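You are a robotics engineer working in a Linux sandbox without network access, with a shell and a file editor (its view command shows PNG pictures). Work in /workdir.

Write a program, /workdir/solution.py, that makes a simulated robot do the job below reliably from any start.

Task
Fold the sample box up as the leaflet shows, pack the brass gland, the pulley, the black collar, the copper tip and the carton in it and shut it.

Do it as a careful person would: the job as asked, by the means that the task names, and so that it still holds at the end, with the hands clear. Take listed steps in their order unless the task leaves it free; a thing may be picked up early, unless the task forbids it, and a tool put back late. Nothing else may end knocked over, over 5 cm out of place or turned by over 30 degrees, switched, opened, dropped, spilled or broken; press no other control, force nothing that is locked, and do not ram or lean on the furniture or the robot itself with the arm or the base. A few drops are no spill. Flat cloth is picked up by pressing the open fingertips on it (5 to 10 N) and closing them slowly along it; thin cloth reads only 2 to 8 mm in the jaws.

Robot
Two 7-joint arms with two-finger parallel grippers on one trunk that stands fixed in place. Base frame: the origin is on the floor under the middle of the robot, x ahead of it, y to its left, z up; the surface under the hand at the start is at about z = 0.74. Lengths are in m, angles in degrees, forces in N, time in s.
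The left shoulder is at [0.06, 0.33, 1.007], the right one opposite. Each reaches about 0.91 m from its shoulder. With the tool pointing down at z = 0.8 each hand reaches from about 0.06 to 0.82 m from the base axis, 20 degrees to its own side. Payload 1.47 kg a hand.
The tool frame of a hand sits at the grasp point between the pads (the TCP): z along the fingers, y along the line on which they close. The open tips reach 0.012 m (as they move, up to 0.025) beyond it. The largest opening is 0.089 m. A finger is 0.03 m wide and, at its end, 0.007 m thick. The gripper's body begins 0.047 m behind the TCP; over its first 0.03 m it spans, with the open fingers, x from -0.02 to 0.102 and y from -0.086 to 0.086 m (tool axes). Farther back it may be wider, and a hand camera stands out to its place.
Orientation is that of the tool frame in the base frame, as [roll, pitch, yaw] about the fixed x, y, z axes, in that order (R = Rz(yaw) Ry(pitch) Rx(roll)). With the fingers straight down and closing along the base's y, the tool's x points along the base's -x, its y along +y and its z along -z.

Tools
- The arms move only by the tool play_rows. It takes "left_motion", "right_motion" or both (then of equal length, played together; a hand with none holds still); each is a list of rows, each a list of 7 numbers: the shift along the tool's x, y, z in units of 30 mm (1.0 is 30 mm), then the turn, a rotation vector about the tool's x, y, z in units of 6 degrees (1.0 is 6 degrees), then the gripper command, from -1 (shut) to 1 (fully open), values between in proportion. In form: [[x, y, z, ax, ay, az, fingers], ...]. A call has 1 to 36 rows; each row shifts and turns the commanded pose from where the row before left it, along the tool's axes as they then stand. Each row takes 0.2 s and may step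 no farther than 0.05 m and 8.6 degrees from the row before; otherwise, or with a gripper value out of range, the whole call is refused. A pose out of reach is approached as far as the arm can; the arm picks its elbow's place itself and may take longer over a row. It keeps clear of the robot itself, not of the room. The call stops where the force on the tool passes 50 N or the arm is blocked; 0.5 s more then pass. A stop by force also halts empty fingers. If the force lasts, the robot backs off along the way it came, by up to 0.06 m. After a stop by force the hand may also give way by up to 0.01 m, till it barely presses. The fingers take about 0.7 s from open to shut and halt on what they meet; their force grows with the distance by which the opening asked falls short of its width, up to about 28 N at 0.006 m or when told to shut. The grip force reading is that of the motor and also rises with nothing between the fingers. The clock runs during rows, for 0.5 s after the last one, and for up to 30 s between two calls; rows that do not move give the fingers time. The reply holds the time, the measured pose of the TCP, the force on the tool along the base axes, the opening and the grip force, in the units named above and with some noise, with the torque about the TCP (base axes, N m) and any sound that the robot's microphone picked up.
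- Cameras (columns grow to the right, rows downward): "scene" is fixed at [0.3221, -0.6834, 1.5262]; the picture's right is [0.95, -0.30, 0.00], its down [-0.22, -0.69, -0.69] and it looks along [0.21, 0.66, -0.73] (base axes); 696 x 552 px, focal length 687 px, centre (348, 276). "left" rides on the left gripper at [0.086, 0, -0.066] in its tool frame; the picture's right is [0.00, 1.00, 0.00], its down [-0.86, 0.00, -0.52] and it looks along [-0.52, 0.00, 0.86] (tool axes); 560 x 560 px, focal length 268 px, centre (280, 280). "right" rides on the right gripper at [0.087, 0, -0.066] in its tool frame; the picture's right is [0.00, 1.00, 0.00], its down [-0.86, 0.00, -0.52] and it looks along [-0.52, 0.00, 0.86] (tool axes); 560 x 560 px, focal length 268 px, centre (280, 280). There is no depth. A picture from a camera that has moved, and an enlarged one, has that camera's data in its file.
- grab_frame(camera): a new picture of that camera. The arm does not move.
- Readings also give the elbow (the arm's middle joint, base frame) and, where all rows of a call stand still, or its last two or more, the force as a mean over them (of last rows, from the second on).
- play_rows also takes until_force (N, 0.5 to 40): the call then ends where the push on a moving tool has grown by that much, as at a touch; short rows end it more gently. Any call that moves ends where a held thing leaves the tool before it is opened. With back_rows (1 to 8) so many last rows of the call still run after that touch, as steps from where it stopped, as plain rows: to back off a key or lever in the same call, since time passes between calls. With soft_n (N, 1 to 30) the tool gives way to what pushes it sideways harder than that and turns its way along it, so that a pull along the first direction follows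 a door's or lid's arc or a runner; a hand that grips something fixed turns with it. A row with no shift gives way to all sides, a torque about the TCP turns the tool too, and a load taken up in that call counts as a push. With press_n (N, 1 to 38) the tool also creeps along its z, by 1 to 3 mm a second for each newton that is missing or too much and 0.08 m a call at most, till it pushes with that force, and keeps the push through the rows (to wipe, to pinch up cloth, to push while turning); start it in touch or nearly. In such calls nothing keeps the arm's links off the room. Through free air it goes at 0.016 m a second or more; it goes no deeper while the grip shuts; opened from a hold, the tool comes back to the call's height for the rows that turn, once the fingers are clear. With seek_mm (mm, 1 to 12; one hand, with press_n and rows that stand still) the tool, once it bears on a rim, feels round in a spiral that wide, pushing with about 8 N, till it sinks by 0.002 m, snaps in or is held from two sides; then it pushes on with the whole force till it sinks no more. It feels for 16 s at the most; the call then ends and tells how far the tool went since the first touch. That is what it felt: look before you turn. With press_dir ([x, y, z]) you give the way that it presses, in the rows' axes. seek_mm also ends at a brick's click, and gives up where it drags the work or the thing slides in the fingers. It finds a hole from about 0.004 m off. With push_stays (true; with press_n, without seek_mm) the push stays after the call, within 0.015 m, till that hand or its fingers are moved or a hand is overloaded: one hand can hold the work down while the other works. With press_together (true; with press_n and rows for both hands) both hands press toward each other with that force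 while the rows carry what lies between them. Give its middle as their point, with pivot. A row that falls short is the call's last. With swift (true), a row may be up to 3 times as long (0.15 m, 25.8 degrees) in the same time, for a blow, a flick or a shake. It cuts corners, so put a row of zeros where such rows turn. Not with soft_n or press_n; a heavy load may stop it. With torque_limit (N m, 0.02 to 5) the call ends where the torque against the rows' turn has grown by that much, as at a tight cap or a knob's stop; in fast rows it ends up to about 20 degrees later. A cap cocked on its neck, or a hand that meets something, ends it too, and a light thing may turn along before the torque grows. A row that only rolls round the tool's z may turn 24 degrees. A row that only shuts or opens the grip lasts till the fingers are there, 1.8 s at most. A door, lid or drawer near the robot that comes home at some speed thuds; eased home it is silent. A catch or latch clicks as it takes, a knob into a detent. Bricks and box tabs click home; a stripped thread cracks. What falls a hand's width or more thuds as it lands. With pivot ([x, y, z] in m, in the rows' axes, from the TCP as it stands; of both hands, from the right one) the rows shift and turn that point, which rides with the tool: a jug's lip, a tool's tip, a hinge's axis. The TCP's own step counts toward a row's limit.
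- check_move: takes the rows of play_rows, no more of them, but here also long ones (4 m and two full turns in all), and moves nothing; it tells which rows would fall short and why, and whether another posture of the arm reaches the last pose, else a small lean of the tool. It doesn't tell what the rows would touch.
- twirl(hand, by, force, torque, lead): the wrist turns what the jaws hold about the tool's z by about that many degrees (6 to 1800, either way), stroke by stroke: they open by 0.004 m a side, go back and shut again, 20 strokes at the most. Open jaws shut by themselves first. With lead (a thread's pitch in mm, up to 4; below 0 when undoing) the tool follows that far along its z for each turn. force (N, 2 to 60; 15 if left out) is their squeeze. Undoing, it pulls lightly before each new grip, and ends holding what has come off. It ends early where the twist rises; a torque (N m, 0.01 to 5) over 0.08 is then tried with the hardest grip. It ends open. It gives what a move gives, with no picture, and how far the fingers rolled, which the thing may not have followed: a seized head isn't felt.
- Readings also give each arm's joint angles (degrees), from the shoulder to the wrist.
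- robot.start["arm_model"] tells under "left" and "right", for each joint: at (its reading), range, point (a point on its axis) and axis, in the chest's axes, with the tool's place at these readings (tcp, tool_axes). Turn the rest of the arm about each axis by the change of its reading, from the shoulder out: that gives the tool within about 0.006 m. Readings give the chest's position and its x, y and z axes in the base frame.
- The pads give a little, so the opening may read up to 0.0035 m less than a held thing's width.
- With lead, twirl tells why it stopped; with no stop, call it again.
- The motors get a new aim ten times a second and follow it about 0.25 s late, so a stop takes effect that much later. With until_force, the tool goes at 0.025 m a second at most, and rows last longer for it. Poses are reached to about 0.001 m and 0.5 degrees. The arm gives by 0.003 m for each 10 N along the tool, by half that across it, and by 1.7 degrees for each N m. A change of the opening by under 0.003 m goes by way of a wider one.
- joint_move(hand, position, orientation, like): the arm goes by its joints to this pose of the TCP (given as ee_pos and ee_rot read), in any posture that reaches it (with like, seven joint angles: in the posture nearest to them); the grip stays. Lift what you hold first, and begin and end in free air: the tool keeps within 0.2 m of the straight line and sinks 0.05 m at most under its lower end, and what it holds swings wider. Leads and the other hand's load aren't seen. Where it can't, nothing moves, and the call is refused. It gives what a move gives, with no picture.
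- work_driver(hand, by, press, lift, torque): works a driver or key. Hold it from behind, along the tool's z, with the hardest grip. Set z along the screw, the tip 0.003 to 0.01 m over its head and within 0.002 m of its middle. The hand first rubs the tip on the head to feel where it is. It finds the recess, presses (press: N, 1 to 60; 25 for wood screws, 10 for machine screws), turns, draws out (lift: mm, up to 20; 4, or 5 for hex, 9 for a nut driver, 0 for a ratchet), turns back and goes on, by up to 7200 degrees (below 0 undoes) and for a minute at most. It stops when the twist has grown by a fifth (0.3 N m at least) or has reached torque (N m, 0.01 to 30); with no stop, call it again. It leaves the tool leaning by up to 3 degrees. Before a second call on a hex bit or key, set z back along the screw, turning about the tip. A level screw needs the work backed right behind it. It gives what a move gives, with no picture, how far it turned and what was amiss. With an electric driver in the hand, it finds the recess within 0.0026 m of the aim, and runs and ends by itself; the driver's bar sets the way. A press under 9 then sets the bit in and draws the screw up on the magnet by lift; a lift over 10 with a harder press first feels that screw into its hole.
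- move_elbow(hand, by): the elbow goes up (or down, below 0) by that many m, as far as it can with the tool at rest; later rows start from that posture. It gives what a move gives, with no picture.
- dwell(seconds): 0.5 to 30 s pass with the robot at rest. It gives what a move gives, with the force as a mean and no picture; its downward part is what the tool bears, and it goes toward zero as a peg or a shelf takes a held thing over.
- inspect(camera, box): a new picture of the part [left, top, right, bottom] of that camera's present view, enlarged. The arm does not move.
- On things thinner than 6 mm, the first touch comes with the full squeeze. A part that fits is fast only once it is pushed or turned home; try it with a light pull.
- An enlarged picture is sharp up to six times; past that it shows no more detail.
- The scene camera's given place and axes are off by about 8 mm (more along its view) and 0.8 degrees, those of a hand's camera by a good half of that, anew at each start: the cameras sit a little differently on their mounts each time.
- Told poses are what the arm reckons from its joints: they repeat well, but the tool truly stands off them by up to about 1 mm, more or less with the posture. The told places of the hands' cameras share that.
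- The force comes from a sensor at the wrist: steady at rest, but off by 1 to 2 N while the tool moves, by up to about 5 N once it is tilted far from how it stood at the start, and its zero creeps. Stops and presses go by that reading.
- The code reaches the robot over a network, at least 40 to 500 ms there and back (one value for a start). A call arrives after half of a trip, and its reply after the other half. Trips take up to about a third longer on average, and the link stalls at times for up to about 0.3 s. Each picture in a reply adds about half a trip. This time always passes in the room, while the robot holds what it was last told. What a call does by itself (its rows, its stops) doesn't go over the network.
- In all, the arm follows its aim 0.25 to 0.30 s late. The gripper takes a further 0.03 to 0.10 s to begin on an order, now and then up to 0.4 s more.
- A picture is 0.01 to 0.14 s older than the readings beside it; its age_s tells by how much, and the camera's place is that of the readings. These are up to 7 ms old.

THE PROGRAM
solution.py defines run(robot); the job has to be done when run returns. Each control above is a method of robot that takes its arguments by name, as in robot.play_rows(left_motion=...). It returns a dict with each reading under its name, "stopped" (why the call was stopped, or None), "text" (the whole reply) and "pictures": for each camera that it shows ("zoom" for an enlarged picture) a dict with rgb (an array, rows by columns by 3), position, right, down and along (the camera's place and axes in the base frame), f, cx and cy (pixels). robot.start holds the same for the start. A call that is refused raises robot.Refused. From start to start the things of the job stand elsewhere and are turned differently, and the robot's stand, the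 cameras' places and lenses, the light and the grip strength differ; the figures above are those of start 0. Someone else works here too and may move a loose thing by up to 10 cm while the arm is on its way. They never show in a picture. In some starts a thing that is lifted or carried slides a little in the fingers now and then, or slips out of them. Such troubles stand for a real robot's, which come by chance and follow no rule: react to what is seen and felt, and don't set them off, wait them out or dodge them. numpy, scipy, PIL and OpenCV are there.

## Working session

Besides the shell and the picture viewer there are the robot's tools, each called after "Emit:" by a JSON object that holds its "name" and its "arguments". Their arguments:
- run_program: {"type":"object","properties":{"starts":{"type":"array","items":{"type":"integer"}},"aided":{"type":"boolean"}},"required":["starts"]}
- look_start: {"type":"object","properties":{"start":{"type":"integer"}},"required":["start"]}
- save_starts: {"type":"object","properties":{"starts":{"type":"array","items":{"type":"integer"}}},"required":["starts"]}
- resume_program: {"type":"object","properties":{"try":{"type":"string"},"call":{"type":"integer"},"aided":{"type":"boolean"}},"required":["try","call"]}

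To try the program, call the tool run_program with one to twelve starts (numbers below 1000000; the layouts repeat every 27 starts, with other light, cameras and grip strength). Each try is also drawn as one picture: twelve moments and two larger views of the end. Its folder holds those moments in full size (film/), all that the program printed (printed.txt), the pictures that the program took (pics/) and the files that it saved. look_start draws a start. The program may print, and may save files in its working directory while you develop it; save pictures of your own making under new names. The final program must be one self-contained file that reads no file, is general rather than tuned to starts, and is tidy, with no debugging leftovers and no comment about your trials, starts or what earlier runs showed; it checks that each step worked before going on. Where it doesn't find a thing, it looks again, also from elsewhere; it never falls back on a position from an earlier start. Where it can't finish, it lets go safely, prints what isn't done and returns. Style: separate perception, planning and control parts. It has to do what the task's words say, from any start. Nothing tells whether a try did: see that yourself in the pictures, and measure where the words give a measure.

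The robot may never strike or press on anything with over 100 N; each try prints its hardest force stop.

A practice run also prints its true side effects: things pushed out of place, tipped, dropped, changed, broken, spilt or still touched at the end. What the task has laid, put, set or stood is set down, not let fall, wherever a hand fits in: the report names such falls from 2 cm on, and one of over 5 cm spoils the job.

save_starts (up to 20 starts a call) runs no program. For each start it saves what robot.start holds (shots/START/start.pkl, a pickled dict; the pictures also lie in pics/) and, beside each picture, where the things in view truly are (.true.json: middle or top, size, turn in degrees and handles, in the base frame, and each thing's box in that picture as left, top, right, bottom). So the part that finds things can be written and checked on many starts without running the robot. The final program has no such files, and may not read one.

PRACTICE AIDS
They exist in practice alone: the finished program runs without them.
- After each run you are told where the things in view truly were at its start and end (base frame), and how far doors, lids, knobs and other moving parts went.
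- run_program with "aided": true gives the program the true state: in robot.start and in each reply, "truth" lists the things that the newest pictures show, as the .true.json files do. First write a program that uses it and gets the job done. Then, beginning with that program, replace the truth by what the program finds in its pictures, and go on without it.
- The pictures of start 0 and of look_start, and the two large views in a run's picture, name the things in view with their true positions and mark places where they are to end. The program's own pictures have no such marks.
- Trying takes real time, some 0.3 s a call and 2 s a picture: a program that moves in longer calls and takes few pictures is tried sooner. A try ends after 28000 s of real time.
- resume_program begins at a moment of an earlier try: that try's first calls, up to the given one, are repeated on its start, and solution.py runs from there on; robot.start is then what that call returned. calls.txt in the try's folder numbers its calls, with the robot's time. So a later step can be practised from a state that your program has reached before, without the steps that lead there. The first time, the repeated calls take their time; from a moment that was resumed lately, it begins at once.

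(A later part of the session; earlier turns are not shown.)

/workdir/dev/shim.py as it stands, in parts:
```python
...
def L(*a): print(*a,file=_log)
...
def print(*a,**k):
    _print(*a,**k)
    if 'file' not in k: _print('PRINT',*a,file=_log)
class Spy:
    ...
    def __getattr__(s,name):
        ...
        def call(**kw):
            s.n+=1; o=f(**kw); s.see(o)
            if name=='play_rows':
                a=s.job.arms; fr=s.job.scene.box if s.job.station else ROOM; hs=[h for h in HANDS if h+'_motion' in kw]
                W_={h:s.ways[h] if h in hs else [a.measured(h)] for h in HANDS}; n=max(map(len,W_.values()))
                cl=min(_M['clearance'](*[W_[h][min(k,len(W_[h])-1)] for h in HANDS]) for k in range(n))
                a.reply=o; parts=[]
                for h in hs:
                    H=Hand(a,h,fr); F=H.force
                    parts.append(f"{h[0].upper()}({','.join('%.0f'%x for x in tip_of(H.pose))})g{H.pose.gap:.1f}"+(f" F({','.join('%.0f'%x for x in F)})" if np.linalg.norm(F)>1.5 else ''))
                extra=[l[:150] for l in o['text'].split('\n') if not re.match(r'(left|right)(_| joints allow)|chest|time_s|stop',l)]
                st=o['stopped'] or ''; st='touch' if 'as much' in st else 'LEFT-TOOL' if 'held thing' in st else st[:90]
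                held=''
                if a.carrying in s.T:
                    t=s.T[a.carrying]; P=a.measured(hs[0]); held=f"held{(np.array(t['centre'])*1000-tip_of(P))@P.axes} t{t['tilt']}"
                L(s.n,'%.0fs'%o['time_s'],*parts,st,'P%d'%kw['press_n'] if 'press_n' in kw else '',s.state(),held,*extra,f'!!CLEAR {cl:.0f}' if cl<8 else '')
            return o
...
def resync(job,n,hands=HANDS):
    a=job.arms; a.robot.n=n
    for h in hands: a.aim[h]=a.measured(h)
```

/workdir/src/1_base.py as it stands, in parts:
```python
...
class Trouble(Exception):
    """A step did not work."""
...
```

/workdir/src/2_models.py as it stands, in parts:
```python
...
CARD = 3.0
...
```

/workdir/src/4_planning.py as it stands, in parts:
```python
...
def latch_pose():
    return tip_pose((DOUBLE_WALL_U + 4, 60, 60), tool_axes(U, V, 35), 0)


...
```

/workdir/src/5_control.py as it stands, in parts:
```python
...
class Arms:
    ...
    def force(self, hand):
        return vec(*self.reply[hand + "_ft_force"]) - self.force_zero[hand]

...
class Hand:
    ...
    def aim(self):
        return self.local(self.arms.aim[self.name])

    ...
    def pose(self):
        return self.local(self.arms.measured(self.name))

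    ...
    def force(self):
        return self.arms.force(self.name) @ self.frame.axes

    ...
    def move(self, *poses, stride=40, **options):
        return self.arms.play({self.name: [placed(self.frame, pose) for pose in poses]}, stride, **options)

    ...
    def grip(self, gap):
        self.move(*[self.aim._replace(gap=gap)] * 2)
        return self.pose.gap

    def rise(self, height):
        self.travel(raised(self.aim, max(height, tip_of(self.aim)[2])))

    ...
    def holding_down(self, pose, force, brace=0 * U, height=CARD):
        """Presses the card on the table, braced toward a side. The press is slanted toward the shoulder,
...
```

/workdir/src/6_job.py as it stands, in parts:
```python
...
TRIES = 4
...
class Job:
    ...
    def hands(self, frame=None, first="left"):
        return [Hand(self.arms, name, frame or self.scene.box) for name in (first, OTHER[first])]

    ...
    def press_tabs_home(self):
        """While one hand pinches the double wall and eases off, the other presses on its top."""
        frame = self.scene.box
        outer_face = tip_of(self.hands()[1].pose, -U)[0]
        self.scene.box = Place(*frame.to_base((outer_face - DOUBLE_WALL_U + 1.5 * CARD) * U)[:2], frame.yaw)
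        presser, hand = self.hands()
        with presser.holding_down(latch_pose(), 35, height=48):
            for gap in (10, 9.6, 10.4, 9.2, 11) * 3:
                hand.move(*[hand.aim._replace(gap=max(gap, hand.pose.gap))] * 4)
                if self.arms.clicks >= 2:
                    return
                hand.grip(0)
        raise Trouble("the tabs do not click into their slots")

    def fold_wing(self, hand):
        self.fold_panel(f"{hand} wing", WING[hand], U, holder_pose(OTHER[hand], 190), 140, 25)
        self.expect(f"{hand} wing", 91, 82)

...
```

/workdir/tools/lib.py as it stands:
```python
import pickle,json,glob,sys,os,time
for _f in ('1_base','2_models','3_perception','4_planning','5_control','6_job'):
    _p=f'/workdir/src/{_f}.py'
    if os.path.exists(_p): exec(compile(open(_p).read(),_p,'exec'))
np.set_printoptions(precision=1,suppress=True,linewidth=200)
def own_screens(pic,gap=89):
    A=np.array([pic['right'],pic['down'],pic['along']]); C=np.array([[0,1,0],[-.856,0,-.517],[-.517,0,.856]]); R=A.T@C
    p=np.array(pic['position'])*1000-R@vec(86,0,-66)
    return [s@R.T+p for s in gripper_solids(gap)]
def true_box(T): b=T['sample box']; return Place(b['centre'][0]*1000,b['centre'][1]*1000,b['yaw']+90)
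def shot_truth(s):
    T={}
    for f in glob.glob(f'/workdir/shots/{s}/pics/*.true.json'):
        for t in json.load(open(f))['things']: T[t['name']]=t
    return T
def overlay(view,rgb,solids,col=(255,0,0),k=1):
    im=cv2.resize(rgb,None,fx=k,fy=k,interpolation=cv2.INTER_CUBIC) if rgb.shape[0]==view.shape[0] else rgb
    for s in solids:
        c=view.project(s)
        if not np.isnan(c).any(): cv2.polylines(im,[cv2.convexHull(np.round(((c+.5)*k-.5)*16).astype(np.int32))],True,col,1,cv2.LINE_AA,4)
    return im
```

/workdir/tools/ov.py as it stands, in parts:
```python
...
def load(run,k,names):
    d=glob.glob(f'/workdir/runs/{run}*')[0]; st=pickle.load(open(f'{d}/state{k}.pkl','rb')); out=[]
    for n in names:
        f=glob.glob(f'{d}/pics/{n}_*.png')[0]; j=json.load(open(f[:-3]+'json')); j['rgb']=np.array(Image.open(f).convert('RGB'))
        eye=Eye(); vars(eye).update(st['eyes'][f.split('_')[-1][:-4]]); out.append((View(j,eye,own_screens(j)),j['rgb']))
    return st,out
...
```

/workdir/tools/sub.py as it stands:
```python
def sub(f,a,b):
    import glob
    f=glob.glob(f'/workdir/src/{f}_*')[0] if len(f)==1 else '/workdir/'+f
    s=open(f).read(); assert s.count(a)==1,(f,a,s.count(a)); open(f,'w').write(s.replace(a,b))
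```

```bash
cd /workdir && cat tools/log.sh tools/sum.sh; ls runs 2>/dev/null | tail -8; ls | head -40; for s in 0 4; do sh tools/log.sh 065_start$s 7 8 200 | head -50; done
```

```text
d=$(ls -d /workdir/runs/${1}*|tail -1); sed -n "/^## ${2:-0} /,/^## ${3:-99} /p" $d/log.txt | cut -c1-${4:-170}
# sum.sh RUN : one short report a start
for d in /workdir/runs/${1}*; do echo "== $(basename $d)"; awk '/^## /{s=$2} /PRINT|CLEAR|FIT False|SPOT.*False|limit at|thud|Traceback/{print "  [" s "] " substr($0,1,170)}' $d/log.txt | head -${2:-12}; done
061_start2
062_start2
063_start2
064_start2
065_start0
065_start4
065_start5
065_start6
dev
pics
runs
shots
solution.py
src
start0
tools
## 7 lock the front wall (resume at call 153)
154 303s L(31,130,130)g0.0 R(-174,-130,130)g46.0    box(1,-0;0.1)  
155 304s R(-169,-15,109)g46.0    box(1,-0;0.1)  
156 306s L(41,85,82)g46.0    box(1,-0;0.1)  
157 307s L(26,87,23)g46.0    box(1,-0;0.1)  
158 309s L(26,87,22)g2.8 F(-0,-1,2)   ls=90 box(1,2;-0.4)  
159 310s R(-168,-15,54)g46.0    box(1,2;0.1)  
160 315s R(-59,-15,53)g46.0 F(-2,0,2)   wt=12 iw=56 fw=91 box(2,2;0.6)  
161 321s R(-62,-14,26)g15.2 F(-0,-3,14)   wt=27 iw=132 rfe=90 lfe=90 rs=89 box(1,2;-0.0)  
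162 322s R(-63,-14,25)g14.0 F(-1,-3,13)   wt=33 box(1,2;0.2)  
163 324s L(25,88,22)g30.0   wt=36 iw=129 box(1,2;0.2)  
164 325s L(41,88,80)g30.0   wt=39 box(1,2;-0.4)  
165 328s L(-61,61,60)g0.0 F(2,1,1)   wt=51 iw=125 box(1,2;-0.4)  
166 330s L(-64,60,52)g0.0 F(2,-1,33)  P30 wt=59 iw=120 box(1,2;0.1 tilt1)  
167 332s R(-64,-14,22)g16.4 F(2,-1,0)   wt=84 iw=81 fw=88 box(0,2;-0.6)  
168 334s R(-64,-14,22)g16.4 F(2,-1,1)    box(0,2;-0.6)  
169 335s R(-65,-14,22)g17.2 F(2,-0,-1)    box(-1,1;-0.7)  
170 337s R(-65,-14,22)g16.0 F(3,1,-0)   wt=82 iw=83 box(-1,1;-0.7)  
171 338s R(-65,-14,22)g16.4 F(1,-0,1)    box(-1,1;-0.7)  
172 340s R(-65,-14,22)g15.6 F(3,1,-0)   iw=85 box(-1,1;-0.7)  
173 341s R(-65,-13,22)g16.0    box(-1,1;-0.9)  
174 342s R(-65,-13,22)g15.6 F(1,0,2)   wt=80 ls=88 box(-1,1;-0.9)  
175 344s R(-65,-14,22)g16.0    box(-1,1;-0.9)  
176 345s R(-65,-14,22)g15.6   iw=87 box(-1,1;-0.9)  
177 347s R(-65,-14,22)g16.0    box(-1,1;-1.4)  
178 348s R(-66,-13,22)g15.6    box(-1,1;-1.4)  
179 350s R(-66,-14,22)g16.0 F(-0,-2,-0)    box(-1,1;-1.4)  
180 351s R(-66,-14,22)g15.6    box(-1,1;-1.4)  
181 353s R(-66,-13,22)g16.0 F(1,1,0)    box(-1,1;-1.4)  
182 354s R(-66,-13,22)g15.2 F(0,0,2)    box(-1,1;-1.4)  
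183 356s R(-66,-13,21)g15.6 F(1,0,-1)    box(-1,1;-1.4)  
184 357s R(-66,-14,21)g15.2   iw=89 box(-1,1;-1.4)  
185 359s R(-66,-13,22)g15.6    box(-1,1;-1.4)  
186 360s R(-66,-13,22)g15.2    box(-1,1;-1.4)  
187 362s R(-66,-13,21)g15.6 F(1,1,-1)    box(-1,1;-1.4)  
188 363s R(-66,-13,21)g15.2 F(1,1,-0)    box(-1,1;-1.4)  
189 364s R(-66,-13,21)g16.0 F(0,-2,-0)    box(-1,1;-1.4)  
190 366s R(-66,-13,21)g15.2    box(-1,1;-1.4)  
191 367s R(-66,-14,22)g15.6    box(-1,1;-1.4)  
192 369s R(-66,-14,22)g15.2 F(-1,-2,-0)    box(-1,1;-1.4)  
193 370s R(-66,-13,22)g15.6    box(-1,1;-1.4)  
194 372s R(-66,-13,22)g14.8   wt=78 box(-1,1;-1.4)  
195 373s R(-66,-13,22)g15.2    box(-1,1;-1.4)  
196 375s R(-66,-13,22)g14.8   iw=92 box(-1,1;-1.4)  
197 376s L(-60,60,64)g0.0   wt=70 iw=110 fw=90 box(1,2;0.1)  
198 378s L(-60,60,84)g0.0    box(1,2;0.1)  
199 379s R(-65,-13,29)g75.6   iw=69 fw=52 wt=43 rfe=87 lfe=87 rs=81 ls=81 box(-3,2;0.3)  
200 381s R(-65,-14,89)g75.6    box(-3,2;0.3)  
PRINT lock the front wall: the tabs do not click into their slots
201 382s L(-59,60,150)g0.0    box(-3,2;0.3)  
## 7 lock the front wall (resume at call 178)
179 324s L(32,130,129)g0.0 R(-173,-130,130)g45.9    box(1,-0;0.1)  
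180 325s R(-169,-15,110)g45.9    box(1,-0;0.1)  
181 327s L(39,87,81)g45.9    box(1,-0;0.1)  
182 328s L(26,87,24)g45.9    box(1,-0;0.1)  
183 329s L(26,87,23)g2.7   ls=90 box(0,1;0.1)  
184 330s R(-169,-15,53)g45.9    box(0,1;0.3)  
185 335s R(-59,-15,53)g46.2 F(-2,1,2)   wt=13 iw=58 fw=91 rfe=99 rs=74 box(2,1;0.3)  
186 341s R(-61,-14,25)g16.0 F(-0,-4,16)   wt=26 iw=134 rfe=90 lfe=90 rs=89 box(0,1;0.2)  
187 342s R(-62,-14,24)g15.0 F(-0,-2,13)   wt=33 iw=131 box(0,1;-0.0)  
188 343s L(26,87,23)g29.9   wt=40 iw=129 box(0,1;-0.0)  
189 344s L(41,87,80)g29.9   wt=47 iw=126 box(0,1;0.1)  
190 346s L(-62,61,61)g0.0   wt=58 iw=122 box(-1,1;0.1)  
191 349s L(-65,61,52)g0.0 F(3,-3,32)  P30 wt=60 iw=120 box(-1,1;0.1 tilt1)  
192 350s R(-66,-14,20)g11.6   wt=71 iw=105 box(-1,1;-0.6 tilt1)  
193 352s R(-67,-14,20)g9.2   iw=108 ls=88 box(-1,1;-0.1 tilt1)  
194 353s R(-66,-14,19)g10.5 F(-1,-0,-1)   wt=88 iw=93 box(-1,2;0.4 tilt1)  heard: click, click 
195 355s L(-62,60,60)g0.0    box(0,2;0.1)  
196 356s L(-62,60,85)g0.0    box(-1,2;0.1)  
197 357s R(-66,-14,28)g75.5   wt=86 fw=89 box(-1,2;0.1)  
198 358s R(-67,-15,85)g75.5    box(-1,2;0.1)  
199 360s L(-61,116,134)g0.0 R(-67,-130,134)g75.5    box(-1,2;0.1)  
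200 366s L(31,150,128)g88.4 R(30,-149,126)g85.7    box(-1,2;0.1)  
   FIT True n494 a0.94 [509.2  -3.9  -0.3] {}  box(1,1;0.1)
## 8 pull the box nearer (resume at call 202)
```

```bash
cd /workdir && cat tools/build.py; sh tools/log.sh 065_start6 7 8 200 | head -22; sh tools/log.sh 065_start5 7 8 200 | head -22; cat runs/065_start0/calls.txt | sed -n 164,170p | cut -c1-300
```

```text
"""build.py final | build.py [stop=N] [from=RUN:STEP] [tries=N] [x=experiment.py]"""
import sys,glob,pickle,os
os.chdir('/workdir')
src=''.join(open(f).read() for f in sorted(glob.glob('src/*.py')))
if sys.argv[1:]!=['final']:
    o=dict(a.split('=') for a in sys.argv[1:]); state=None
    if 'from' in o:
        r,k=o['from'].split(':'); d=glob.glob(f'runs/{r}*')[0]; state=open(f'{d}/state{k}.pkl','rb').read(); print('resume',os.path.basename(d),'call',pickle.loads(state)['n'])
    src+=f"\nMODEL_SRC={open('dev/model.py').read()!r}\nSTATE={state!r}\nSTOP={o.get('stop',99)}\nTRIES={o.get('tries','TRIES')}\n"+open('dev/shim.py').read()
    if 'x' in o: src+=open(o['x']).read()
open('solution.py','w').write(src); compile(src,'solution.py','exec')
## 7 lock the front wall (resume at call 182)
183 334s L(31,130,130)g0.0 R(-173,-131,130)g46.1    box(-0,-2;0.1)  
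184 336s R(-169,-15,110)g46.1    box(-0,-2;0.1)  
185 337s L(40,86,81)g46.1    box(-0,-2;0.1)  
186 338s L(25,87,24)g46.1    box(-0,-2;0.1)  
187 340s L(25,87,23)g2.9 F(-0,-1,2)   ls=90 box(-0,0;0.1)  
188 341s R(-169,-15,53)g46.1    box(-0,0;0.3)  
189 346s R(-59,-15,53)g46.1 F(-2,-0,2)   wt=12 iw=59 fw=91 rfe=98 box(1,0;0.5)  
190 352s R(-62,-15,26)g14.9 F(-3,-4,15)   wt=30 iw=131 rfe=90 lfe=90 rs=88 box(-0,0;0.2)  
191 353s R(-64,-15,25)g13.2 F(-3,-3,12)   wt=39 iw=128 box(-0,0;0.2)  
192 354s L(25,87,22)g30.0   wt=46 iw=126 box(-0,0;0.2)  
193 356s L(40,87,80)g30.0   wt=53 iw=124 box(1,0;0.1)  
194 358s L(-62,60,60)g0.0   wt=58 iw=121 box(-0,0;0.3)  
195 360s L(-66,61,51)g0.0 F(5,0,30)  P30 wt=60 box(-0,0;0.3 tilt1)  
196 362s R(-65,-15,22)g16.3 F(2,-0,-0)   wt=85 iw=80 fw=88 box(-2,0;-0.5)  
197 363s R(-65,-15,22)g16.3 F(2,-1,-0)    box(-2,0;-0.5)  
198 364s R(-66,-15,22)g16.8    box(-2,-1;-0.5)  
199 365s R(-65,-15,22)g15.6 F(1,-3,-0)   wt=82 iw=84 box(-2,-1;-0.5)  
200 367s R(-66,-14,22)g16.1    box(-2,-1;-0.7)  
201 368s R(-66,-14,22)g14.4 F(-1,-1,2)   wt=78 iw=91 ls=88 box(-2,-1;-0.7)  
202 369s R(-66,-15,22)g14.9    box(-2,-1;-0.5)  
203 371s R(-66,-15,22)g14.4    box(-2,-1;-0.5)  
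## 7 lock the front wall (resume at call 159)
160 287s L(32,129,130)g0.0 R(-173,-130,130)g45.9    box(-0,-0;0.0)  
161 289s R(-168,-15,110)g45.9    box(-0,-0;0.0)  
162 290s L(41,87,81)g45.6    box(-0,-0;0.0)  
163 291s L(26,88,23)g45.6    box(-0,-0;0.0)  
164 292s L(26,87,23)g2.7   ls=90 box(-0,1;-0.2)  
165 294s R(-169,-15,53)g45.9    box(-0,1;-0.2)  
166 298s R(-59,-15,53)g45.9 F(-2,-0,1)   wt=11 iw=58 fw=91 rfe=99 rs=74 box(1,-0;0.8)  
167 304s R(-63,-14,26)g15.9 F(-3,-4,16)   wt=27 iw=131 rfe=90 lfe=90 rs=88 box(-0,-0;0.1)  
168 306s R(-64,-15,25)g14.0 F(-3,-3,13)   wt=36 iw=129 box(-0,-0;0.1)  
169 308s L(25,87,22)g30.0   wt=44 iw=127 box(-0,-0;0.1)  
170 309s L(41,87,80)g30.0   wt=50 iw=125 box(1,-0;-0.0)  
171 311s L(-62,60,60)g0.0   wt=58 iw=122 box(1,-0;-0.2)  
172 313s L(-66,61,52)g0.0 F(2,1,33)  P30 wt=60 iw=120 box(1,-0;-0.0 tilt1)  
173 315s R(-65,-14,21)g11.1   wt=71 iw=105 ls=88 box(1,-0;-0.2)  
174 316s R(-66,-14,21)g9.2 F(-2,0,-0)   iw=109 box(1,-0;-0.2 tilt1)  
175 318s R(-66,-14,21)g10.5 F(-2,0,-1)   wt=86 iw=94 fw=89 box(1,-0;0.1 tilt1)  heard: click, click 
176 319s L(-62,60,60)g0.0    box(2,-0;-0.0)  
177 320s L(-62,60,85)g0.0    box(1,-0;-0.2)  
178 322s R(-65,-14,29)g75.9    box(1,-0;-0.2)  
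179 323s R(-65,-15,85)g75.9    box(1,-0;-0.2)  
180 325s L(-62,116,135)g0.0 R(-66,-130,135)g75.9    box(1,-0;-0.2)  
164 325.2 s play_rows
165 328.1 s play_rows
166 330.5 s play_rows
167 332.5 s play_rows
168 333.7 s play_rows
169 335.2 s play_rows
170 336.6 s play_rows
```

```bash
cd /workdir && cat > dev/exp.py <<'EOF'

def experiment(job):
    resync(job,166)
    a=job.arms; hand=job.hands()[1]
    L('gap',hand.pose.gap)
    a.aim['right']=a.aim['right']._replace(gap=0)
    for g in (5,0,6,0,7,0,8,0,9,0,9.6,0,10,0):
        hand.move(*[hand.aim._replace(gap=g)]*(4 if g else 2))
        L('  cmd',g,'gripforce',a.reply['right_gripper_force'],'left F',a.force('left'))
        if a.clicks>=2: break
EOF
python3 tools/build.py from=065_start0:7 x=dev/exp.py
```

```text
resume 065_start0 call 153
```

Emit:
{"name": "resume_program", "arguments": {"try": "065_start0", "call": 166, "aided": true}}

```text
start 0: the program ran to its end; ended at 339 s after 5 calls; force stops 0; side effects: sample box front is still touched; sample box roll is still touched; sample box inner is still touched; picture: runs/066_start0/film.png
truly, at the start (base frame, m): sample box middle [0.448, 0.136, 0.741], turned -84.0 degrees; brass gland middle [0.527, 0.443, 0.753], turned -139.0 degrees; sample box inside top [0.449, 0.137, 0.743], turned -84.0 degrees; pulley middle [0.398, 0.519, 0.75], turned -86.0 degrees; black collar middle [0.461, 0.326, 0.749], turned 138.0 degrees; copper tip middle [0.464, -0.158, 0.755], turned -115.0 degrees; carton middle [0.54, -0.308, 0.751], turned -103.0 degrees; sample box right front ear middle [0.366, 0.018, 0.741], turned to -0.0 degrees (shut 90.0, open 0.0); sample box right side middle [0.46, 0.028, 0.741], turned to 0.0 degrees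 (shut 90.0, open 0.0); sample box front wall middle [0.356, 0.126, 0.741], turned to -0.0 degrees (shut 90.0, open 0.0); sample box wall top middle [0.331, 0.124, 0.741], turned to -0.0 degrees (shut 90.0, open 0.0); sample box inner wall middle [0.305, 0.121, 0.741], turned to -0.0 degrees (shut 90.0, open 0.0); sample box right back ear middle [0.55, 0.038, 0.741], turned to 0.0 degrees (shut 90.0, open 0.0); sample box left side middle [0.436, 0.245, 0.741], turned to 0.0 degrees (shut 90.0, open 0.0); sample box left back ear middle [0.526, 0.255, 0.741], turned to 0.0 degrees (shut 90.0, open 0.0); sample box back wall middle [0.539, 0.146, 0.741], turned to -0.0 degrees (shut 90.0, open 0.0)
truly, at the end (base frame, m): sample box middle [0.463, 0.187, 0.742], turned -89.0 degrees; brass gland middle [0.527, 0.443, 0.753], turned -139.0 degrees; sample box inside top [0.465, 0.187, 0.744], turned -89.0 degrees; pulley middle [0.398, 0.519, 0.75], turned -86.0 degrees; black collar middle [0.354, 0.427, 0.749], turned 137.0 degrees; copper tip middle [0.464, -0.158, 0.755], turned -115.0 degrees; carton middle [0.54, -0.308, 0.751], turned -103.0 degrees; sample box wall top middle [0.397, 0.187, 0.787], turned to 80.3 degrees (shut 90.0, open 0.0); sample box inner wall middle [0.4, 0.187, 0.765], turned to 100.2 degrees (shut 90.0, open 0.0); sample box front wall middle [0.394, 0.187, 0.764], turned to 89.7 degrees (shut 90.0, open 0.0); sample box left front ear middle [0.397, 0.245, 0.765], turned to 89.6 degrees (shut 90.0, open 0.0); sample box right front ear middle [0.398, 0.128, 0.765], turned to 89.6 degrees (shut 90.0, open 0.0); sample box left side middle [0.462, 0.274, 0.765], turned to 88.7 degrees (shut 90.0, open 0.0); sample box right side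 middle [0.464, 0.1, 0.765], turned to 88.7 degrees (shut 90.0, open 0.0); sample box left back ear middle [0.526, 0.25, 0.766], turned to 93.8 degrees (shut 90.0, open 0.0); sample box right back ear middle [0.528, 0.127, 0.766], turned to 93.7 degrees (shut 90.0, open 0.0)
truly, parts that move: sample box right front ear turns from 90 (shut) to 0 (open) degrees: -0 at the start, -21.5 to 172 on the way, 89.6 at the end; sample box right side turns from 90 (shut) to 0 (open) degrees: 0 at the start, 0 to 144.6 on the way, 88.7 at the end; sample box front wall turns from 90 (shut) to 0 (open) degrees: -0 at the start, -0.2 to 90.7 on the way, 89.7 at the end; sample box wall top turns from 90 (shut) to 0 (open) degrees: -0 at the start, -0 to 80.3 on the way, 80.3 at the end; sample box inner wall turns from 90 (shut) to 0 (open) degrees: -0 at the start, -0 to 132.5 on the way, 100.2 at the end; sample box right back ear turns from 90 (shut) to 0 (open) degrees: 0 at the start, -21.4 to 172 on the way, 93.7 at the end; sample box left side turns from 90 (shut) to 0 (open) degrees: 0 at the start, -0.1 to 145.3 on the way, 88.7 at the end; sample box left back ear turns from 90 (shut) to 0 (open) degrees: 0 at the start, -23.3 to 172 on the way, 93.8 at the end
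```

```bash
cd /workdir && cat runs/066*/log.txt | cut -c1-200
```

```text
gap 9.2
167 332s R(-66,-14,22)g9.2 F(1,2,-0)   wt=61 iw=119 fw=90 rfe=90 lfe=90 ls=91 rs=90 lbe=94 rbe=94 box(1,2;0.1 tilt1)  
  cmd 5 gripforce 14.6 left F [ 2.   0.4 33.6]
168 334s R(-66,-14,22)g9.2    box(1,2;-0.4 tilt1)  
  cmd 0 gripforce 28.0 left F [ 2.6 -0.2 33. ]
169 336s R(-66,-14,22)g9.2 F(-2,-1,0)   wt=65 iw=114 box(1,2;0.1 tilt1)  
  cmd 6 gripforce 13.1 left F [ 3.1  0.5 32. ]
170 337s R(-66,-14,22)g9.2   wt=67 box(1,2;0.3 tilt1)  
  cmd 0 gripforce 28.0 left F [ 2.6  0.8 32.3]
171 338s R(-66,-14,22)g9.6 F(-2,-1,-0)   wt=80 iw=100 ls=89 box(1,2;0.3 tilt1)  heard: click, click 
  cmd 7 gripforce 8.2 left F [ 4.3 -0.6 33.4]
```

```bash
cd /workdir && sh tools/log.sh 065_start5 19 99 260 | tail -32; sh tools/log.sh 065_start4 19 99 200 | tail -12
```

```text
446 784s L(-50,0,134)g71.6    box(0,-1;0.4)  
447 785s R(112,-10,20)g69.9    box(0,-1;0.2)  
448 787s L(-51,43,134)g71.6 R(113,-10,68)g69.9    box(0,-1;0.2)  right hand out of reach, approached as far as the arm can: row 2 (row 2: joint 1 at its end (1 is at the shoulder); short by 0.029 m and 0.0 degrees) 
PRINT shut the lid: the left hand does not reach a pose
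449 788s L(-51,43,151)g71.6    box(0,-1;0.2)  
450 788s R(114,-11,83)g69.9    box(0,-1;0.2)  right hand out of reach, approached as far as the arm can: row 1 (row 1: joint 1 at its end (1 is at the shoulder); short by 0.027 m and 0.0 degrees) 
PRINT while taking the hands clear: the right hand does not reach a pose
451 790s L(-51,43,150)g71.6 R(115,-13,100)g69.9    box(0,-1;0.2)  right hand out of reach, approached as far as the arm can: row 1 (row 1: joint 1 at its end (1 is at the shoulder); short by 0.009 m and 0.0 degrees) 
PRINT shut the lid: the left hand does not reach a pose
452 791s L(-51,43,150)g71.6    box(0,-1;0.2)  
453 792s R(116,-14,118)g69.9    box(0,-1;0.2)  right hand out of reach, approached as far as the arm can: row 1 (row 1: joint 1 at its end (1 is at the shoulder); short by 0.015 m and 0.0 degrees) 
PRINT while taking the hands clear: the right hand does not reach a pose
454 794s L(-51,43,150)g71.6 R(117,-15,128)g69.9    box(0,-1;0.2)  right hand out of reach, approached as far as the arm can: row 1 (row 1: joint 1 at its end (1 is at the shoulder); short by 0.007 m and 0.0 degrees) 
PRINT shut the lid: the left hand does not reach a pose
455 795s L(-51,43,150)g71.6    box(0,-1;0.2)  
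456 796s R(118,-17,137)g69.9    box(0,-1;0.2)  right hand out of reach, approached as far as the arm can: row 1 (row 1: joint 1 at its end (1 is at the shoulder); short by 0.024 m and 0.0 degrees) 
PRINT while taking the hands clear: the right hand does not reach a pose
457 798s L(-51,130,150)g71.6 R(118,-130,137)g69.9   ls=90 box(0,-1;0.3)  
458 801s L(-0,115,127)g87.5 R(0,-116,126)g86.7    box(0,-1;0.3)  
   FIT True n373 a0.97 [372.5  87.1  -0.5] {'back wall': 88, 'lid': 92}  box(-1,-0;0.3)
Traceback (most recent call last):
  File "solution.py", line 1767, in run
    try: ok=job.carry_out(*steps[k])
            ~~~~~~~~~~~~~^^^^^^^^^^^
  File "solution.py", line 1294, in carry_out
    step()
    ~~~~^^
  File "solution.py", line 1629, in shut_lid
    self.stand_by(left=way[0], right=holding)
                       ~~~^^^
IndexError: list index out of range

418 738s L(-51,0,53)g72.1    box(-0,-1;0.1)  
419 739s L(-51,0,135)g72.1   rlw=88 box(-0,-1;0.1)  
420 740s R(112,-10,20)g70.0    box(-0,-1;0.1)  
421 742s L(-51,130,134)g72.1 R(112,-130,135)g70.0   ls=90 box(-0,-1;0.3)  
422 746s L(-0,115,127)g87.7 R(-0,-115,126)g85.3    box(-0,-1;0.3)  
   FIT True n345 a0.97 [400.3   8.8   0.1] {'back wall': 86, 'lid': 94}  box(2,0;0.1)
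## 20 end (resume at call 424)
PRINT reached 20
425 747s L(3,116,150)g87.7    box(2,0;0.1)  
426 748s R(2,-114,150)g85.3    box(2,0;0.1)  
427 749s L(2,130,150)g87.7 R(2,-129,150)g85.3    box(2,0;0.1)  
428 753s L(-70,321,178)g59.5 R(-70,-338,180)g59.8    box(2,0;0.1)  
```

```bash
cd /workdir && sh tools/log.sh 065_start5 14 19 230 | grep -v '^[0-9]* [0-9]*s [LR]([^)]*)g[0-9.]* *box([^)]*) *$' | head -70
```

```text
## 14 pack the pulley (resume at call 288)
289 525s R(-38,-417,180)g60.5   bw=35 box(-0,-0;0.4)  
   SPOT pulley True [598.3 344.8  -0. ] n56 a1.00 err [ 1.3 -0.2 -0. ] tilt 0
296 536s L(226,258,64)g36.7    box(-0,-0;0.4) held[ -1.7 -10.9  51.9] t6 
297 537s L(221,259,63)g0.0 F(-3,0,-1) LEFT-TOOL   box(-0,-0;0.4) held[  4.5 -10.7  52.9] t0 
PRINT pack the pulley: the pulley left the fingers
298 538s L(224,258,152)g0.0    box(-0,-0;0.4) held[  0.7 -11.7 141.9] t0 
299 540s R(-39,-417,180)g60.5    box(-0,-0;0.4) held[ 269.5 -685.7  167.2] t0 
300 541s L(224,258,152)g0.0 R(-39,-417,180)g60.5    box(-0,-0;0.4)  
301 544s L(-0,150,127)g87.5 R(-0,-150,127)g88.3    box(-0,-0;0.4)  
   FIT True n181 a0.86 [371.2  87.4  -0.4] {'left wing': 91, 'right wing': 91, 'flap': 52, 'back wall': 37}  box(-0,-0;0.4)
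   SPOT pulley True [599.3 356.1   0. ] n47 a0.94 err [1.3 0.1 0. ] tilt 0
   SPOT pulley True [599.  355.7   0. ] n56 a1.00 err [ 1.  -0.3  0. ] tilt 0
313 562s L(226,269,8)g47.3 F(-1,0,2)    box(-0,-0;0.4)  
314 564s L(226,270,63)g0.0 LEFT-TOOL   box(-0,-0;0.4) held[-6.9 -1.6 53.3] t0 
PRINT pack the pulley: the pulley left the fingers
315 565s L(226,270,151)g0.0    box(-0,-0;0.4) held[ -7.2  -1.8 140.7] t0 
316 566s R(-39,-418,179)g59.7    box(-0,-0;0.4) held[ 260.6 -689.5  166.6] t0 
317 567s L(226,270,150)g0.0 R(-39,-418,179)g59.7    box(-0,-0;0.4)  
318 570s L(-0,150,127)g88.0 R(-0,-150,127)g88.3    box(-0,-0;0.4)  
   FIT True n184 a0.87 [371.3  87.8  -0.4] {'left wing': 91, 'right wing': 91, 'flap': 52, 'back wall': 36}  box(-0,-1;0.4)
   SPOT pulley True [593.8 358.1  -0. ] n53 a0.87 err [ 1.8  0.1 -0. ] tilt 0
328 587s L(220,272,66)g47.3    box(-0,-1;0.4) held[-1.7  1.  -2.4] t0 
329 590s L(-28,-21,65)g46.7    box(-0,-1;0.4) held[-1.2  0.5 -2.7] t1 
330 594s L(-27,-20,10)g46.7 F(-0,0,2) touch   box(-0,-1;0.4) held[-1.7  0.3 -3. ] t0 
   SPOT pulley True [342.2  67.4  -0. ] n31 a0.60 err [ 0.2 -0.6 -0. ] tilt 0
## 15 pack the carton (resume at call 335)
   SPOT carton True [ 523.2 -133.1   73.3] n61 a0.80 err [0.2 0.9 0.3] tilt 0
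343 612s R(153,-219,65)g35.9    box(-0,-1;0.4) held[-1.3  0.6 -3.6] t0 
344 616s R(26,30,65)g35.9    box(-0,-1;0.4) held[ 0.7  0.3 -3. ] t0 
345 619s R(27,30,10)g35.9 touch   box(-0,-1;0.1) held[ 0.4  0.2 -3.8] t0 
   SPOT carton True [398.4 116.5 152.4] n57 a0.72 err [-0.6 -0.5 -0.6] tilt 0
## 16 pack the black collar (resume at call 350)
   SPOT black collar True [521.2 469.3   0. ] n54 a0.89 err [1.2 0.3 0. ] tilt 0
358 639s L(147,383,63)g38.1    box(-0,-1;0.3) held[-0.9  0.4 -4. ] t0 
359 644s L(-2,-59,64)g38.1    box(-0,-1;0.1) held[-0.8  0.2 -3.3] t0 
360 647s L(-1,-56,9)g38.1 F(-0,0,2) touch   box(-0,-1;0.1) held[-0.8  0.3 -3.3] t0 
   SPOT black collar False False n54 a0.89
PRINT pack the black collar: the black collar is not seen in the box
368 657s L(-60,130,150)g79.9 R(-40,-418,178)g59.7    box(-0,-1;0.1)  
369 661s L(1,150,127)g86.1 R(0,-150,127)g87.5    box(-0,-1;0.3)  
   FIT True n182 a0.78 [371.5  87.9  -0.4] {'left wing': 91, 'right wing': 91, 'flap': 52, 'back wall': 34}  box(-1,-1;0.3)
   SPOT black collar True [369.9  30.7   0. ] n25 a0.37 err [ 0.9 -1.3  0. ] tilt 0
379 675s L(-1,-57,64)g38.1    box(-1,-1;0.2) held[-2.5  0.7 -2.9] t0 
380 676s L(-2,-57,64)g38.1    box(-1,-1;0.2) held[-1.3 -0.2 -2.9] t0 
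381 680s L(-2,-57,9)g38.1 touch   box(-1,-1;0.2) held[-1.9 -0.1 -3.3] t0 
   SPOT black collar True [369.7  33.4  -0. ] n19 a0.32 err [ 0.7  0.4 -0. ] tilt 0
## 17 pack the brass gland (resume at call 386)
   SPOT brass gland True [499.3 386.8  21.5] n40 a1.00 err [ 0.3 -0.2 -0.5] tilt 0
393 698s L(125,299,62)g36.7    box(-1,-1;0.4) held[-0.3 -0.  -8.7] t0 
394 701s L(25,-30,63)g36.7    box(-1,-1;0.1) held[-0.9  0.6 -8. ] t0 
395 704s L(26,-29,7)g36.7 touch   box(-1,-1;0.1) held[-0.4  0.1 -8.8] t0 
   SPOT brass gland True [397.6  57.7  29.4] n21 a0.51 err [ 0.6 -0.3  0.4] tilt 0
## 18 pack the copper tip (resume at call 400)
   SPOT copper tip True [ 587.4 -171.2    0. ] n52 a0.87 err [0.4 0.8 0. ] tilt 0
408 722s R(218,-258,67)g28.1    box(-1,-1;0.4) held[-0.6  1.6 -6. ] t0 
409 725s R(-22,36,67)g28.1 F(-0,-0,-2)    box(-1,-1;0.1) held[-0.4  1.1 -6.3] t0 
410 728s R(-22,36,12)g28.1 F(-0,1,2) touch   box(-1,-1;0.1) held[-0.5  0.4 -5.9] t0 
411 730s R(-22,36,13)g35.1 F(-0,0,2)    box(-1,-1;0.1)  
   SPOT copper tip True [348.7 123.8  -0. ] n19 a0.43 err [-0.3 -0.2 -0. ] tilt 0
## 19 shut the lid (resume at call 415)
```

```bash
cd /workdir && for d in runs/06[05]* runs/05[5-9]*; do echo $d; sed -n '/pack the brass gland/,/pack the copper/p' $d/log.txt | grep -E 'SPOT|held' | head -3 | cut -c1-150; done 2>/dev/null | head -50; python3 - <<'EOF'
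import json
for t in json.load(open('/workdir/shots/5/pics/000_scene.true.json')) if 1 else []:
    if not isinstance(t,dict): print(t); continue
    if 'box' not in t['name']: print(t)
EOF
```

```text
runs/060_start2
runs/065_start0
runs/065_start4
   SPOT brass gland True [467.8 227.4  24.8] n40 a0.93 err [-0.2 -0.6 -1.2] tilt 0
366 654s L(64,217,62)g36.7    box(1,-0;0.1) held[-0.2 -0.2 -7.8] t0 
367 658s L(25,-30,62)g36.7    box(1,-0;0.1) held[-0.1 -0.7 -8.6] t0 
runs/065_start5
   SPOT brass gland True [499.3 386.8  21.5] n40 a1.00 err [ 0.3 -0.2 -0.5] tilt 0
393 698s L(125,299,62)g36.7    box(-1,-1;0.4) held[-0.3 -0.  -8.7] t0 
394 701s L(25,-30,63)g36.7    box(-1,-1;0.1) held[-0.9  0.6 -8. ] t0 
runs/065_start6
runs/055_start11
runs/056_start11
runs/057_start11
   SPOT brass gland True [511.  253.8  25.6] n42 a0.73 err [-1.   0.8 -9.4] tilt 0
   SPOT brass gland True [510.9 254.   25.5] n40 a0.67 err [-1.1  1.  -9.5] tilt 0
341 620s L(143,234,63)g36.4    box(3,1;-0.3) held[ 1.8 -0.7 -8. ] t0 
runs/058_start11
runs/059_start0
runs/059_start1
runs/059_start2
runs/059_start3
time_s
things
```

```bash
cd /workdir && python3 - <<'EOF'
import json
for t in json.load(open('/workdir/shots/5/pics/000_scene.true.json'))['things']:
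    if 'box' not in t['name']: print(t)
EOF
ls runs/065_start5/pics | wc -l; ls runs/065_start5/pics | tail -30 | tr '\n' ' '; cat tools/ov.py
```

```text
{'name': 'brass gland', 'centre': [0.499, 0.387, 0.753], 'size': [0.037, 0.032, 0.026], 'yaw': -128.0, 'tilt': 0, 'foot_top_z': [0.74, 0.766], 'box': [213, 196, 228, 210]}
{'name': 'pulley', 'centre': [0.597, 0.345, 0.75], 'size': [0.048, 0.048, 0.02], 'yaw': 88.0, 'tilt': 0, 'foot_top_z': [0.74, 0.76], 'box': [246, 167, 268, 189]}
{'name': 'black collar', 'centre': [0.52, 0.469, 0.749], 'size': [0.038, 0.038, 0.018], 'yaw': -164.0, 'tilt': 0, 'foot_top_z': [0.74, 0.758], 'box': [197, 172, 205, 185]}
{'name': 'copper tip', 'centre': [0.587, -0.172, 0.755], 'size': [0.028, 0.028, 0.03], 'yaw': 105.0, 'tilt': 0, 'foot_top_z': [0.74, 0.77]}
{'name': 'carton', 'centre': [0.523, -0.134, 0.751], 'size': [0.058, 0.036, 0.022], 'yaw': -107.0, 'tilt': 0, 'foot_top_z': [0.74, 0.762]}
140
397_right.json 397_right.png 401_left.json 401_left.png 413_left.json 413_left.png 418_left.json 418_left.png 419_right.json 419_right.png 423_left.json 423_left.png 435_left.json 435_left.png 438_left.json 438_left.png 449_left.json 449_left.png 453_right.json 453_right.png 465_right.json 465_right.png 468_left.json 468_left.png 469_right.json 469_right.png 510_left.json 510_left.png 511_right.json 511_right.png """ov.py RUN STATE 'folds dict' picL picR ... : overlay of the believed box"""
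exec(open('/workdir/tools/lib.py').read())
from PIL import Image
def load(run,k,names):
    d=glob.glob(f'/workdir/runs/{run}*')[0]; st=pickle.load(open(f'{d}/state{k}.pkl','rb')); out=[]
    for n in names:
        f=glob.glob(f'{d}/pics/{n}_*.png')[0]; j=json.load(open(f[:-3]+'json')); j['rgb']=np.array(Image.open(f).convert('RGB'))
        eye=Eye(); vars(eye).update(st['eyes'][f.split('_')[-1][:-4]]); out.append((View(j,eye,own_screens(j)),j['rgb']))
    return st,out
def show(vs,solids,f='/tmp/ov.png'): Image.fromarray(np.hstack([overlay(v,rgb,solids) for v,rgb in vs])).save(f)
```

```bash
cd /workdir && ls runs/065_start5/pics | grep png | tr '\n' ' '; python3 - <<'EOF'
from PIL import Image
import glob
fs=['runs/065_start5/pics/'+n for n in ('435_left.png','449_left.png')]
ims=[Image.open(f).convert('RGB') for f in fs]
o=Image.new('RGB',(1120,560)); [o.paste(im,(560*i,0)) for i,im in enumerate(ims)]; o.save('/tmp/a.png')
EOF
```

```text
000_left.png 000_right.png 000_scene.png 004_left.png 005_right.png 008_left.png 009_right.png 011_left.png 012_right.png 017_left.png 018_right.png 029_left.png 030_right.png 040_left.png 041_right.png 051_left.png 052_right.png 055_left.png 056_right.png 059_left.png 060_right.png 090_left.png 091_right.png 120_left.png 121_right.png 140_left.png 141_right.png 160_left.png 161_right.png 190_left.png 191_right.png 217_left.png 218_right.png 229_left.png 230_right.png 256_left.png 257_right.png 283_left.png 284_right.png 309_left.png 310_right.png 326_left.png 327_right.png 330_left.png 331_right.png 336_left.png 346_left.png 347_right.png 352_left.png 355_left.png 364_left.png 365_right.png 369_left.png 381_left.png 385_right.png 397_right.png 401_left.png 413_left.png 418_left.png 419_right.png 423_left.png 435_left.png 438_left.png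 449_left.png 453_right.png 465_right.png 468_left.png 469_right.png 510_left.png 511_right.png 
```

View /tmp/a.png

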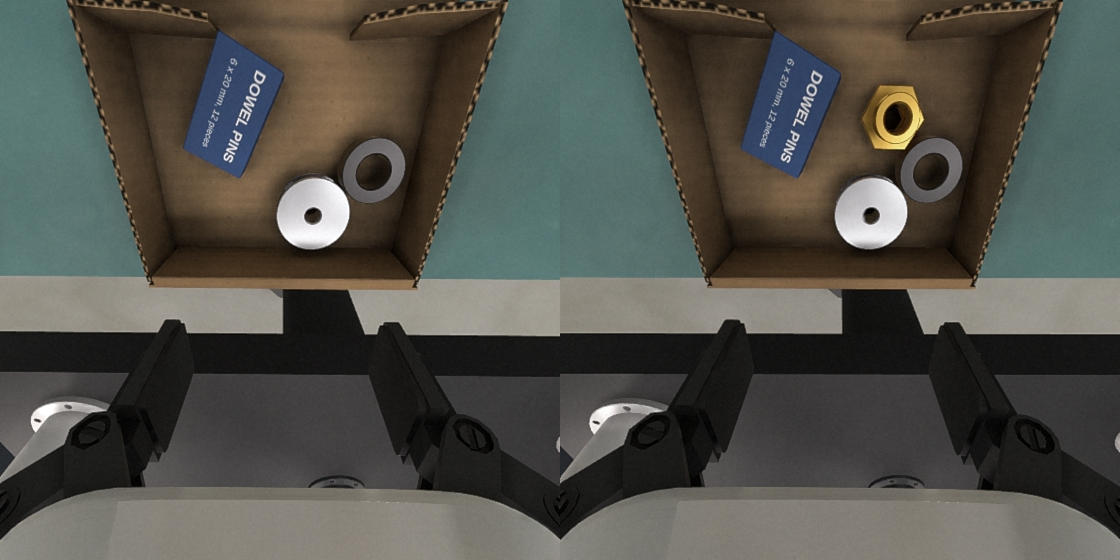

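```bash
cd /workdir && python3 - <<'EOF'
import pickle,numpy as np
s=pickle.load(open('shots/5/start.pkl','rb'))
m=s['arm_model']['right']
for k,v in m.items():
    if isinstance(v,list) and isinstance(v[0],dict):
        for j in v: print(j)
    else: print(k,v)
print([j['range'] for j in s['arm_model']['left']['joints']] if 'joints' in m else '')
EOF
ls tools dev; grep -h "out of reach" runs/0[56]*/log.txt | sed 's/.*\(left\|right\) hand out/\1/' | cut -c1-140 | sed 's/[0-9.]* m and.*//; s/row [0-9]*//g' | sort | uniq -c; cat tools/ls.py | head -30
```

```text
at [27.31, -1.26, 5.43, 110.47, 0.14, 70.71, -147.58]
range [[-175.0, 175.0], [-116.0, 118.0], [-175.0, 175.0], [-3.0, 181.0], [-175.0, 175.0], [-95.0, 178.0], [-175.0, 175.0]]
point [[0.06, -0.33, 0.0], [0.06, -0.33, 0.0], [0.0543, -0.3329, 0.2929], [0.0984, -0.3046, 0.2941], [0.392, -0.1159, 0.2545], [0.392, -0.1159, 0.2545], [0.456, -0.0748, 0.1576]]
axis [[0.0, 0.0, 1.0], [-0.4588, 0.8886, 0.0], [-0.0195, -0.0101, 0.9998], [-0.5408, 0.8412, -0.0021], [0.7946, 0.5101, -0.3292], [-0.5401, 0.8416, 0.0002], [0.001, 0.0009, -1.0]]
slides [False, False, False, False, False, False, False]
tcp [0.4562, -0.0747, 0.0078]
tool_axes [[-1.0, -0.0047, -0.001], [-0.0047, 1.0, 0.0009], [0.001, 0.0009, -1.0]]

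dev:
blank.png
c1.py
e1.py
e10.py
e11.py
e12.py
e13.py
e14.py
e15.py
e16.py
e17.py
e18.py
e2.py
e3.py
e4.py
e5.py
e6.py
e7.py
e8.py
e9.py
exp.py
lib0.py
model.py
prim.py
prim2.py
shim.py
x1.py
x2.py
x3.py

tools:
build.py
geo.py
last.sh
lib.py
log.sh
ls.py
m.py
mk.sh
ortho.py
ov.py
pack.py
sub.py
sum.sh
      6 right of reach, approached as far as the arm can:  (: joint 1 at its end (1 is at the shoulder); short by 
import json,glob,pickle,sys,os
import numpy as np
for s in sorted(int(x) for x in os.listdir('shots')):
    T={}
    for f in glob.glob(f'shots/{s}/pics/*.true.json'):
        for t in json.load(open(f))['things']: T[t['name']]=t
    st=pickle.load(open(f'shots/{s}/start.pkl','rb'))
    b=T['sample box']
    print(s,'box',b['centre'],b['size'],b['yaw'],'|',' '.join(f"{n[:3]}{T[n]['centre'][:2]}".replace(' ','') for n in ['brass gland','pulley','black collar','copper tip','carton'] if n in T), 'ch',st['chest position'])
    if s in (0,1,2,3,27):print('    ',[ (T[n]['size']) for n in ['brass gland','pulley','black collar','copper tip','carton'] if n in T])
names=set()
for f in glob.glob(f'shots/*/pics/*.true.json'):
    for t in json.load(open(f))['things']: names.add(t['name'])
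print(names)
```

```bash
cd /workdir && cat > /tmp/e.py <<'EOF'
exec(open('/workdir/tools/sub.py').read())
sub('6','''        presser, hand = self.hands()
        with presser.holding_down(latch_pose(), 35, height=48):
            for gap in (10, 9.6, 10.4, 9.2, 11) * 3:
                hand.move(*[hand.aim._replace(gap=max(gap, hand.pose.gap))] * 4)
                if self.arms.clicks >= 2:
                    return
                hand.grip(0)
        raise Trouble("the tabs do not click into their slots")
''','''        presser, hand = self.hands()
        for _ in range(TRIES):
            with presser.holding_down(latch_pose(), 35, height=48):
                for gap in (6, 7, 7.5, 8, 8.5, 9):
                    hand.move(*[hand.aim._replace(gap=gap)] * 4)
                    if self.arms.clicks >= 2:
                        hand.grip(13)
                        return
                    if hand.grip(0) > 4 * CARD:
                        break
        raise Trouble("the tabs do not click into their slots")
''')
s=open('dev/shim.py').read()
s=s.replace('''if np.linalg.norm(F)>1.5 else ''))''','''if np.linalg.norm(F)>1.5 else '')+(' J'+str([round(x) for x in J]).replace(' ','') if max(abs((J:=o[h+'_joint angles'])[0]),abs(J[2]))>110 or abs(J[4])>150 or abs(J[6])>170 else ''))''')
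open('dev/shim.py','w').write(s)
EOF
python3 /tmp/e.py; cat > dev/exp.py <<'EOF'

def experiment(job):
    resync(job,447)
    a=job.arms; r=a.robot; hand=job.hands()[1]
    def J(t): L(t,a.reply['right_joint angles'],a.reply['right_elbow'],a.reply['right_ee_pos'],a.reply['left_joint angles'])
    J('start')
    a.reply=r.move_elbow(hand='right',by=0.1); J('elbow up'); L(a.reply['text'][-300:])
    try: hand.rise(135)
    except Trouble as t: L(t)
    J('risen')
    a.reply=r.move_elbow(hand='right',by=-0.05); J('elbow down'); L(a.reply['text'][-300:])
    a.reply=r.move_elbow(hand='right',by=0.1); J('elbow up'); L(a.reply['text'][-300:])
EOF
python3 tools/build.py from=065_start5:19 x=dev/exp.py
```

```text
resume 065_start5 call 415
```

Emit:
{"name": "resume_program", "arguments": {"try": "065_start5", "call": 447, "aided": true}}

```text
start 5: the program ran to its end; ended at 790 s after 4 calls; force stops 1, the hardest at 50 N; side effects: none; picture: runs/067_start5/film.png
truly, at the start (base frame, m): sample box middle [0.537, 0.089, 0.741], turned -72.0 degrees; brass gland middle [0.499, 0.387, 0.753], turned -128.0 degrees; sample box inside top [0.538, 0.09, 0.743], turned -72.0 degrees; pulley middle [0.597, 0.345, 0.75], turned 88.0 degrees; black collar middle [0.52, 0.469, 0.749], turned -164.0 degrees; copper tip middle [0.587, -0.172, 0.755], turned 105.0 degrees; carton middle [0.523, -0.134, 0.751], turned -107.0 degrees; sample box right front ear middle [0.481, -0.044, 0.741], turned to -0.0 degrees (shut 90.0, open 0.0); sample box right side middle [0.57, -0.014, 0.741], turned to 0.0 degrees (shut 90.0, open 0.0); sample box wall top middle [0.425, 0.053, 0.741], turned to -0.0 degrees (shut 90.0, open 0.0); sample box inner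 wall middle [0.401, 0.045, 0.741], turned to 0.0 degrees (shut 90.0, open 0.0); sample box front wall middle [0.449, 0.061, 0.741], turned to -0.0 degrees (shut 90.0, open 0.0); sample box left front ear middle [0.413, 0.164, 0.741], turned to -0.0 degrees (shut 90.0, open 0.0); sample box left side middle [0.503, 0.193, 0.741], turned to 0.0 degrees (shut 90.0, open 0.0); sample box right back ear middle [0.657, 0.014, 0.741], turned to 0.0 degrees (shut 90.0, open 0.0); sample box left back ear middle [0.589, 0.221, 0.741], turned to 0.0 degrees (shut 90.0, open 0.0)
truly, at the end (base frame, m): sample box middle [0.372, 0.087, 0.741], turned -90.0 degrees; brass gland middle [0.398, 0.057, 0.756], turned -121.0 degrees; sample box inside top [0.374, 0.087, 0.743], turned -90.0 degrees; pulley middle [0.342, 0.065, 0.753], turned 69.0 degrees; black collar middle [0.369, 0.032, 0.752], turned 106.0 degrees; copper tip middle [0.35, 0.123, 0.758], turned 86.0 degrees; carton middle [0.4, 0.116, 0.754], turned 152.0 degrees; sample box back wall middle [0.442, 0.086, 0.764], turned to 87.3 degrees (shut 90.0, open 0.0); sample box right back ear middle [0.438, 0.025, 0.764], turned to 89.4 degrees (shut 90.0, open 0.0); sample box wall top middle [0.306, 0.087, 0.787], turned to 83.4 degrees (shut 90.0, open 0.0); sample box left back ear middle [0.439, 0.148, 0.764], turned to 89.6 degrees (shut 90.0, open 0.0); sample box lid middle [0.379, 0.087, 0.784], turned to 95.0 degrees (shut 90.0, open 0.0); sample box inner wall middle [0.31, 0.087, 0.765], turned to 95.7 degrees (shut 90.0, open 0.0); sample box front wall middle [0.303, 0.087, 0.764], turned to 89.4 degrees (shut 90.0, open 0.0); sample box lid flap middle [0.315, 0.087, 0.763], turned to 84.4 degrees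 (shut 90.0, open 0.0); sample box left front ear middle [0.307, 0.145, 0.764], turned to 89.6 degrees (shut 90.0, open 0.0)
truly, parts that move: sample box right front ear turns from 90 (shut) to 0 (open) degrees: -0 at the start, -23.5 to 172 on the way, 89.6 at the end; sample box right side turns from 90 (shut) to 0 (open) degrees: 0 at the start, -0.1 to 145.4 on the way, 89.6 at the end; sample box wall top turns from 90 (shut) to 0 (open) degrees: -0 at the start, -0 to 85.8 on the way, 83.4 at the end; sample box inner wall turns from 90 (shut) to 0 (open) degrees: 0 at the start, 0 to 131.3 on the way, 95.7 at the end; sample box front wall turns from 90 (shut) to 0 (open) degrees: -0 at the start, -0.2 to 90.7 on the way, 89.4 at the end; sample box left front ear turns from 90 (shut) to 0 (open) degrees: -0 at the start, -23.9 to 172 on the way, 89.6 at the end; sample box left side turns from 90 (shut) to 0 (open) degrees: 0 at the start, -0.1 to 145.6 on the way, 88.8 at the end; sample box right back ear turns from 90 (shut) to 0 (open) degrees: 0 at the start, -23.4 to 172 on the way, 89.4 at the end
```

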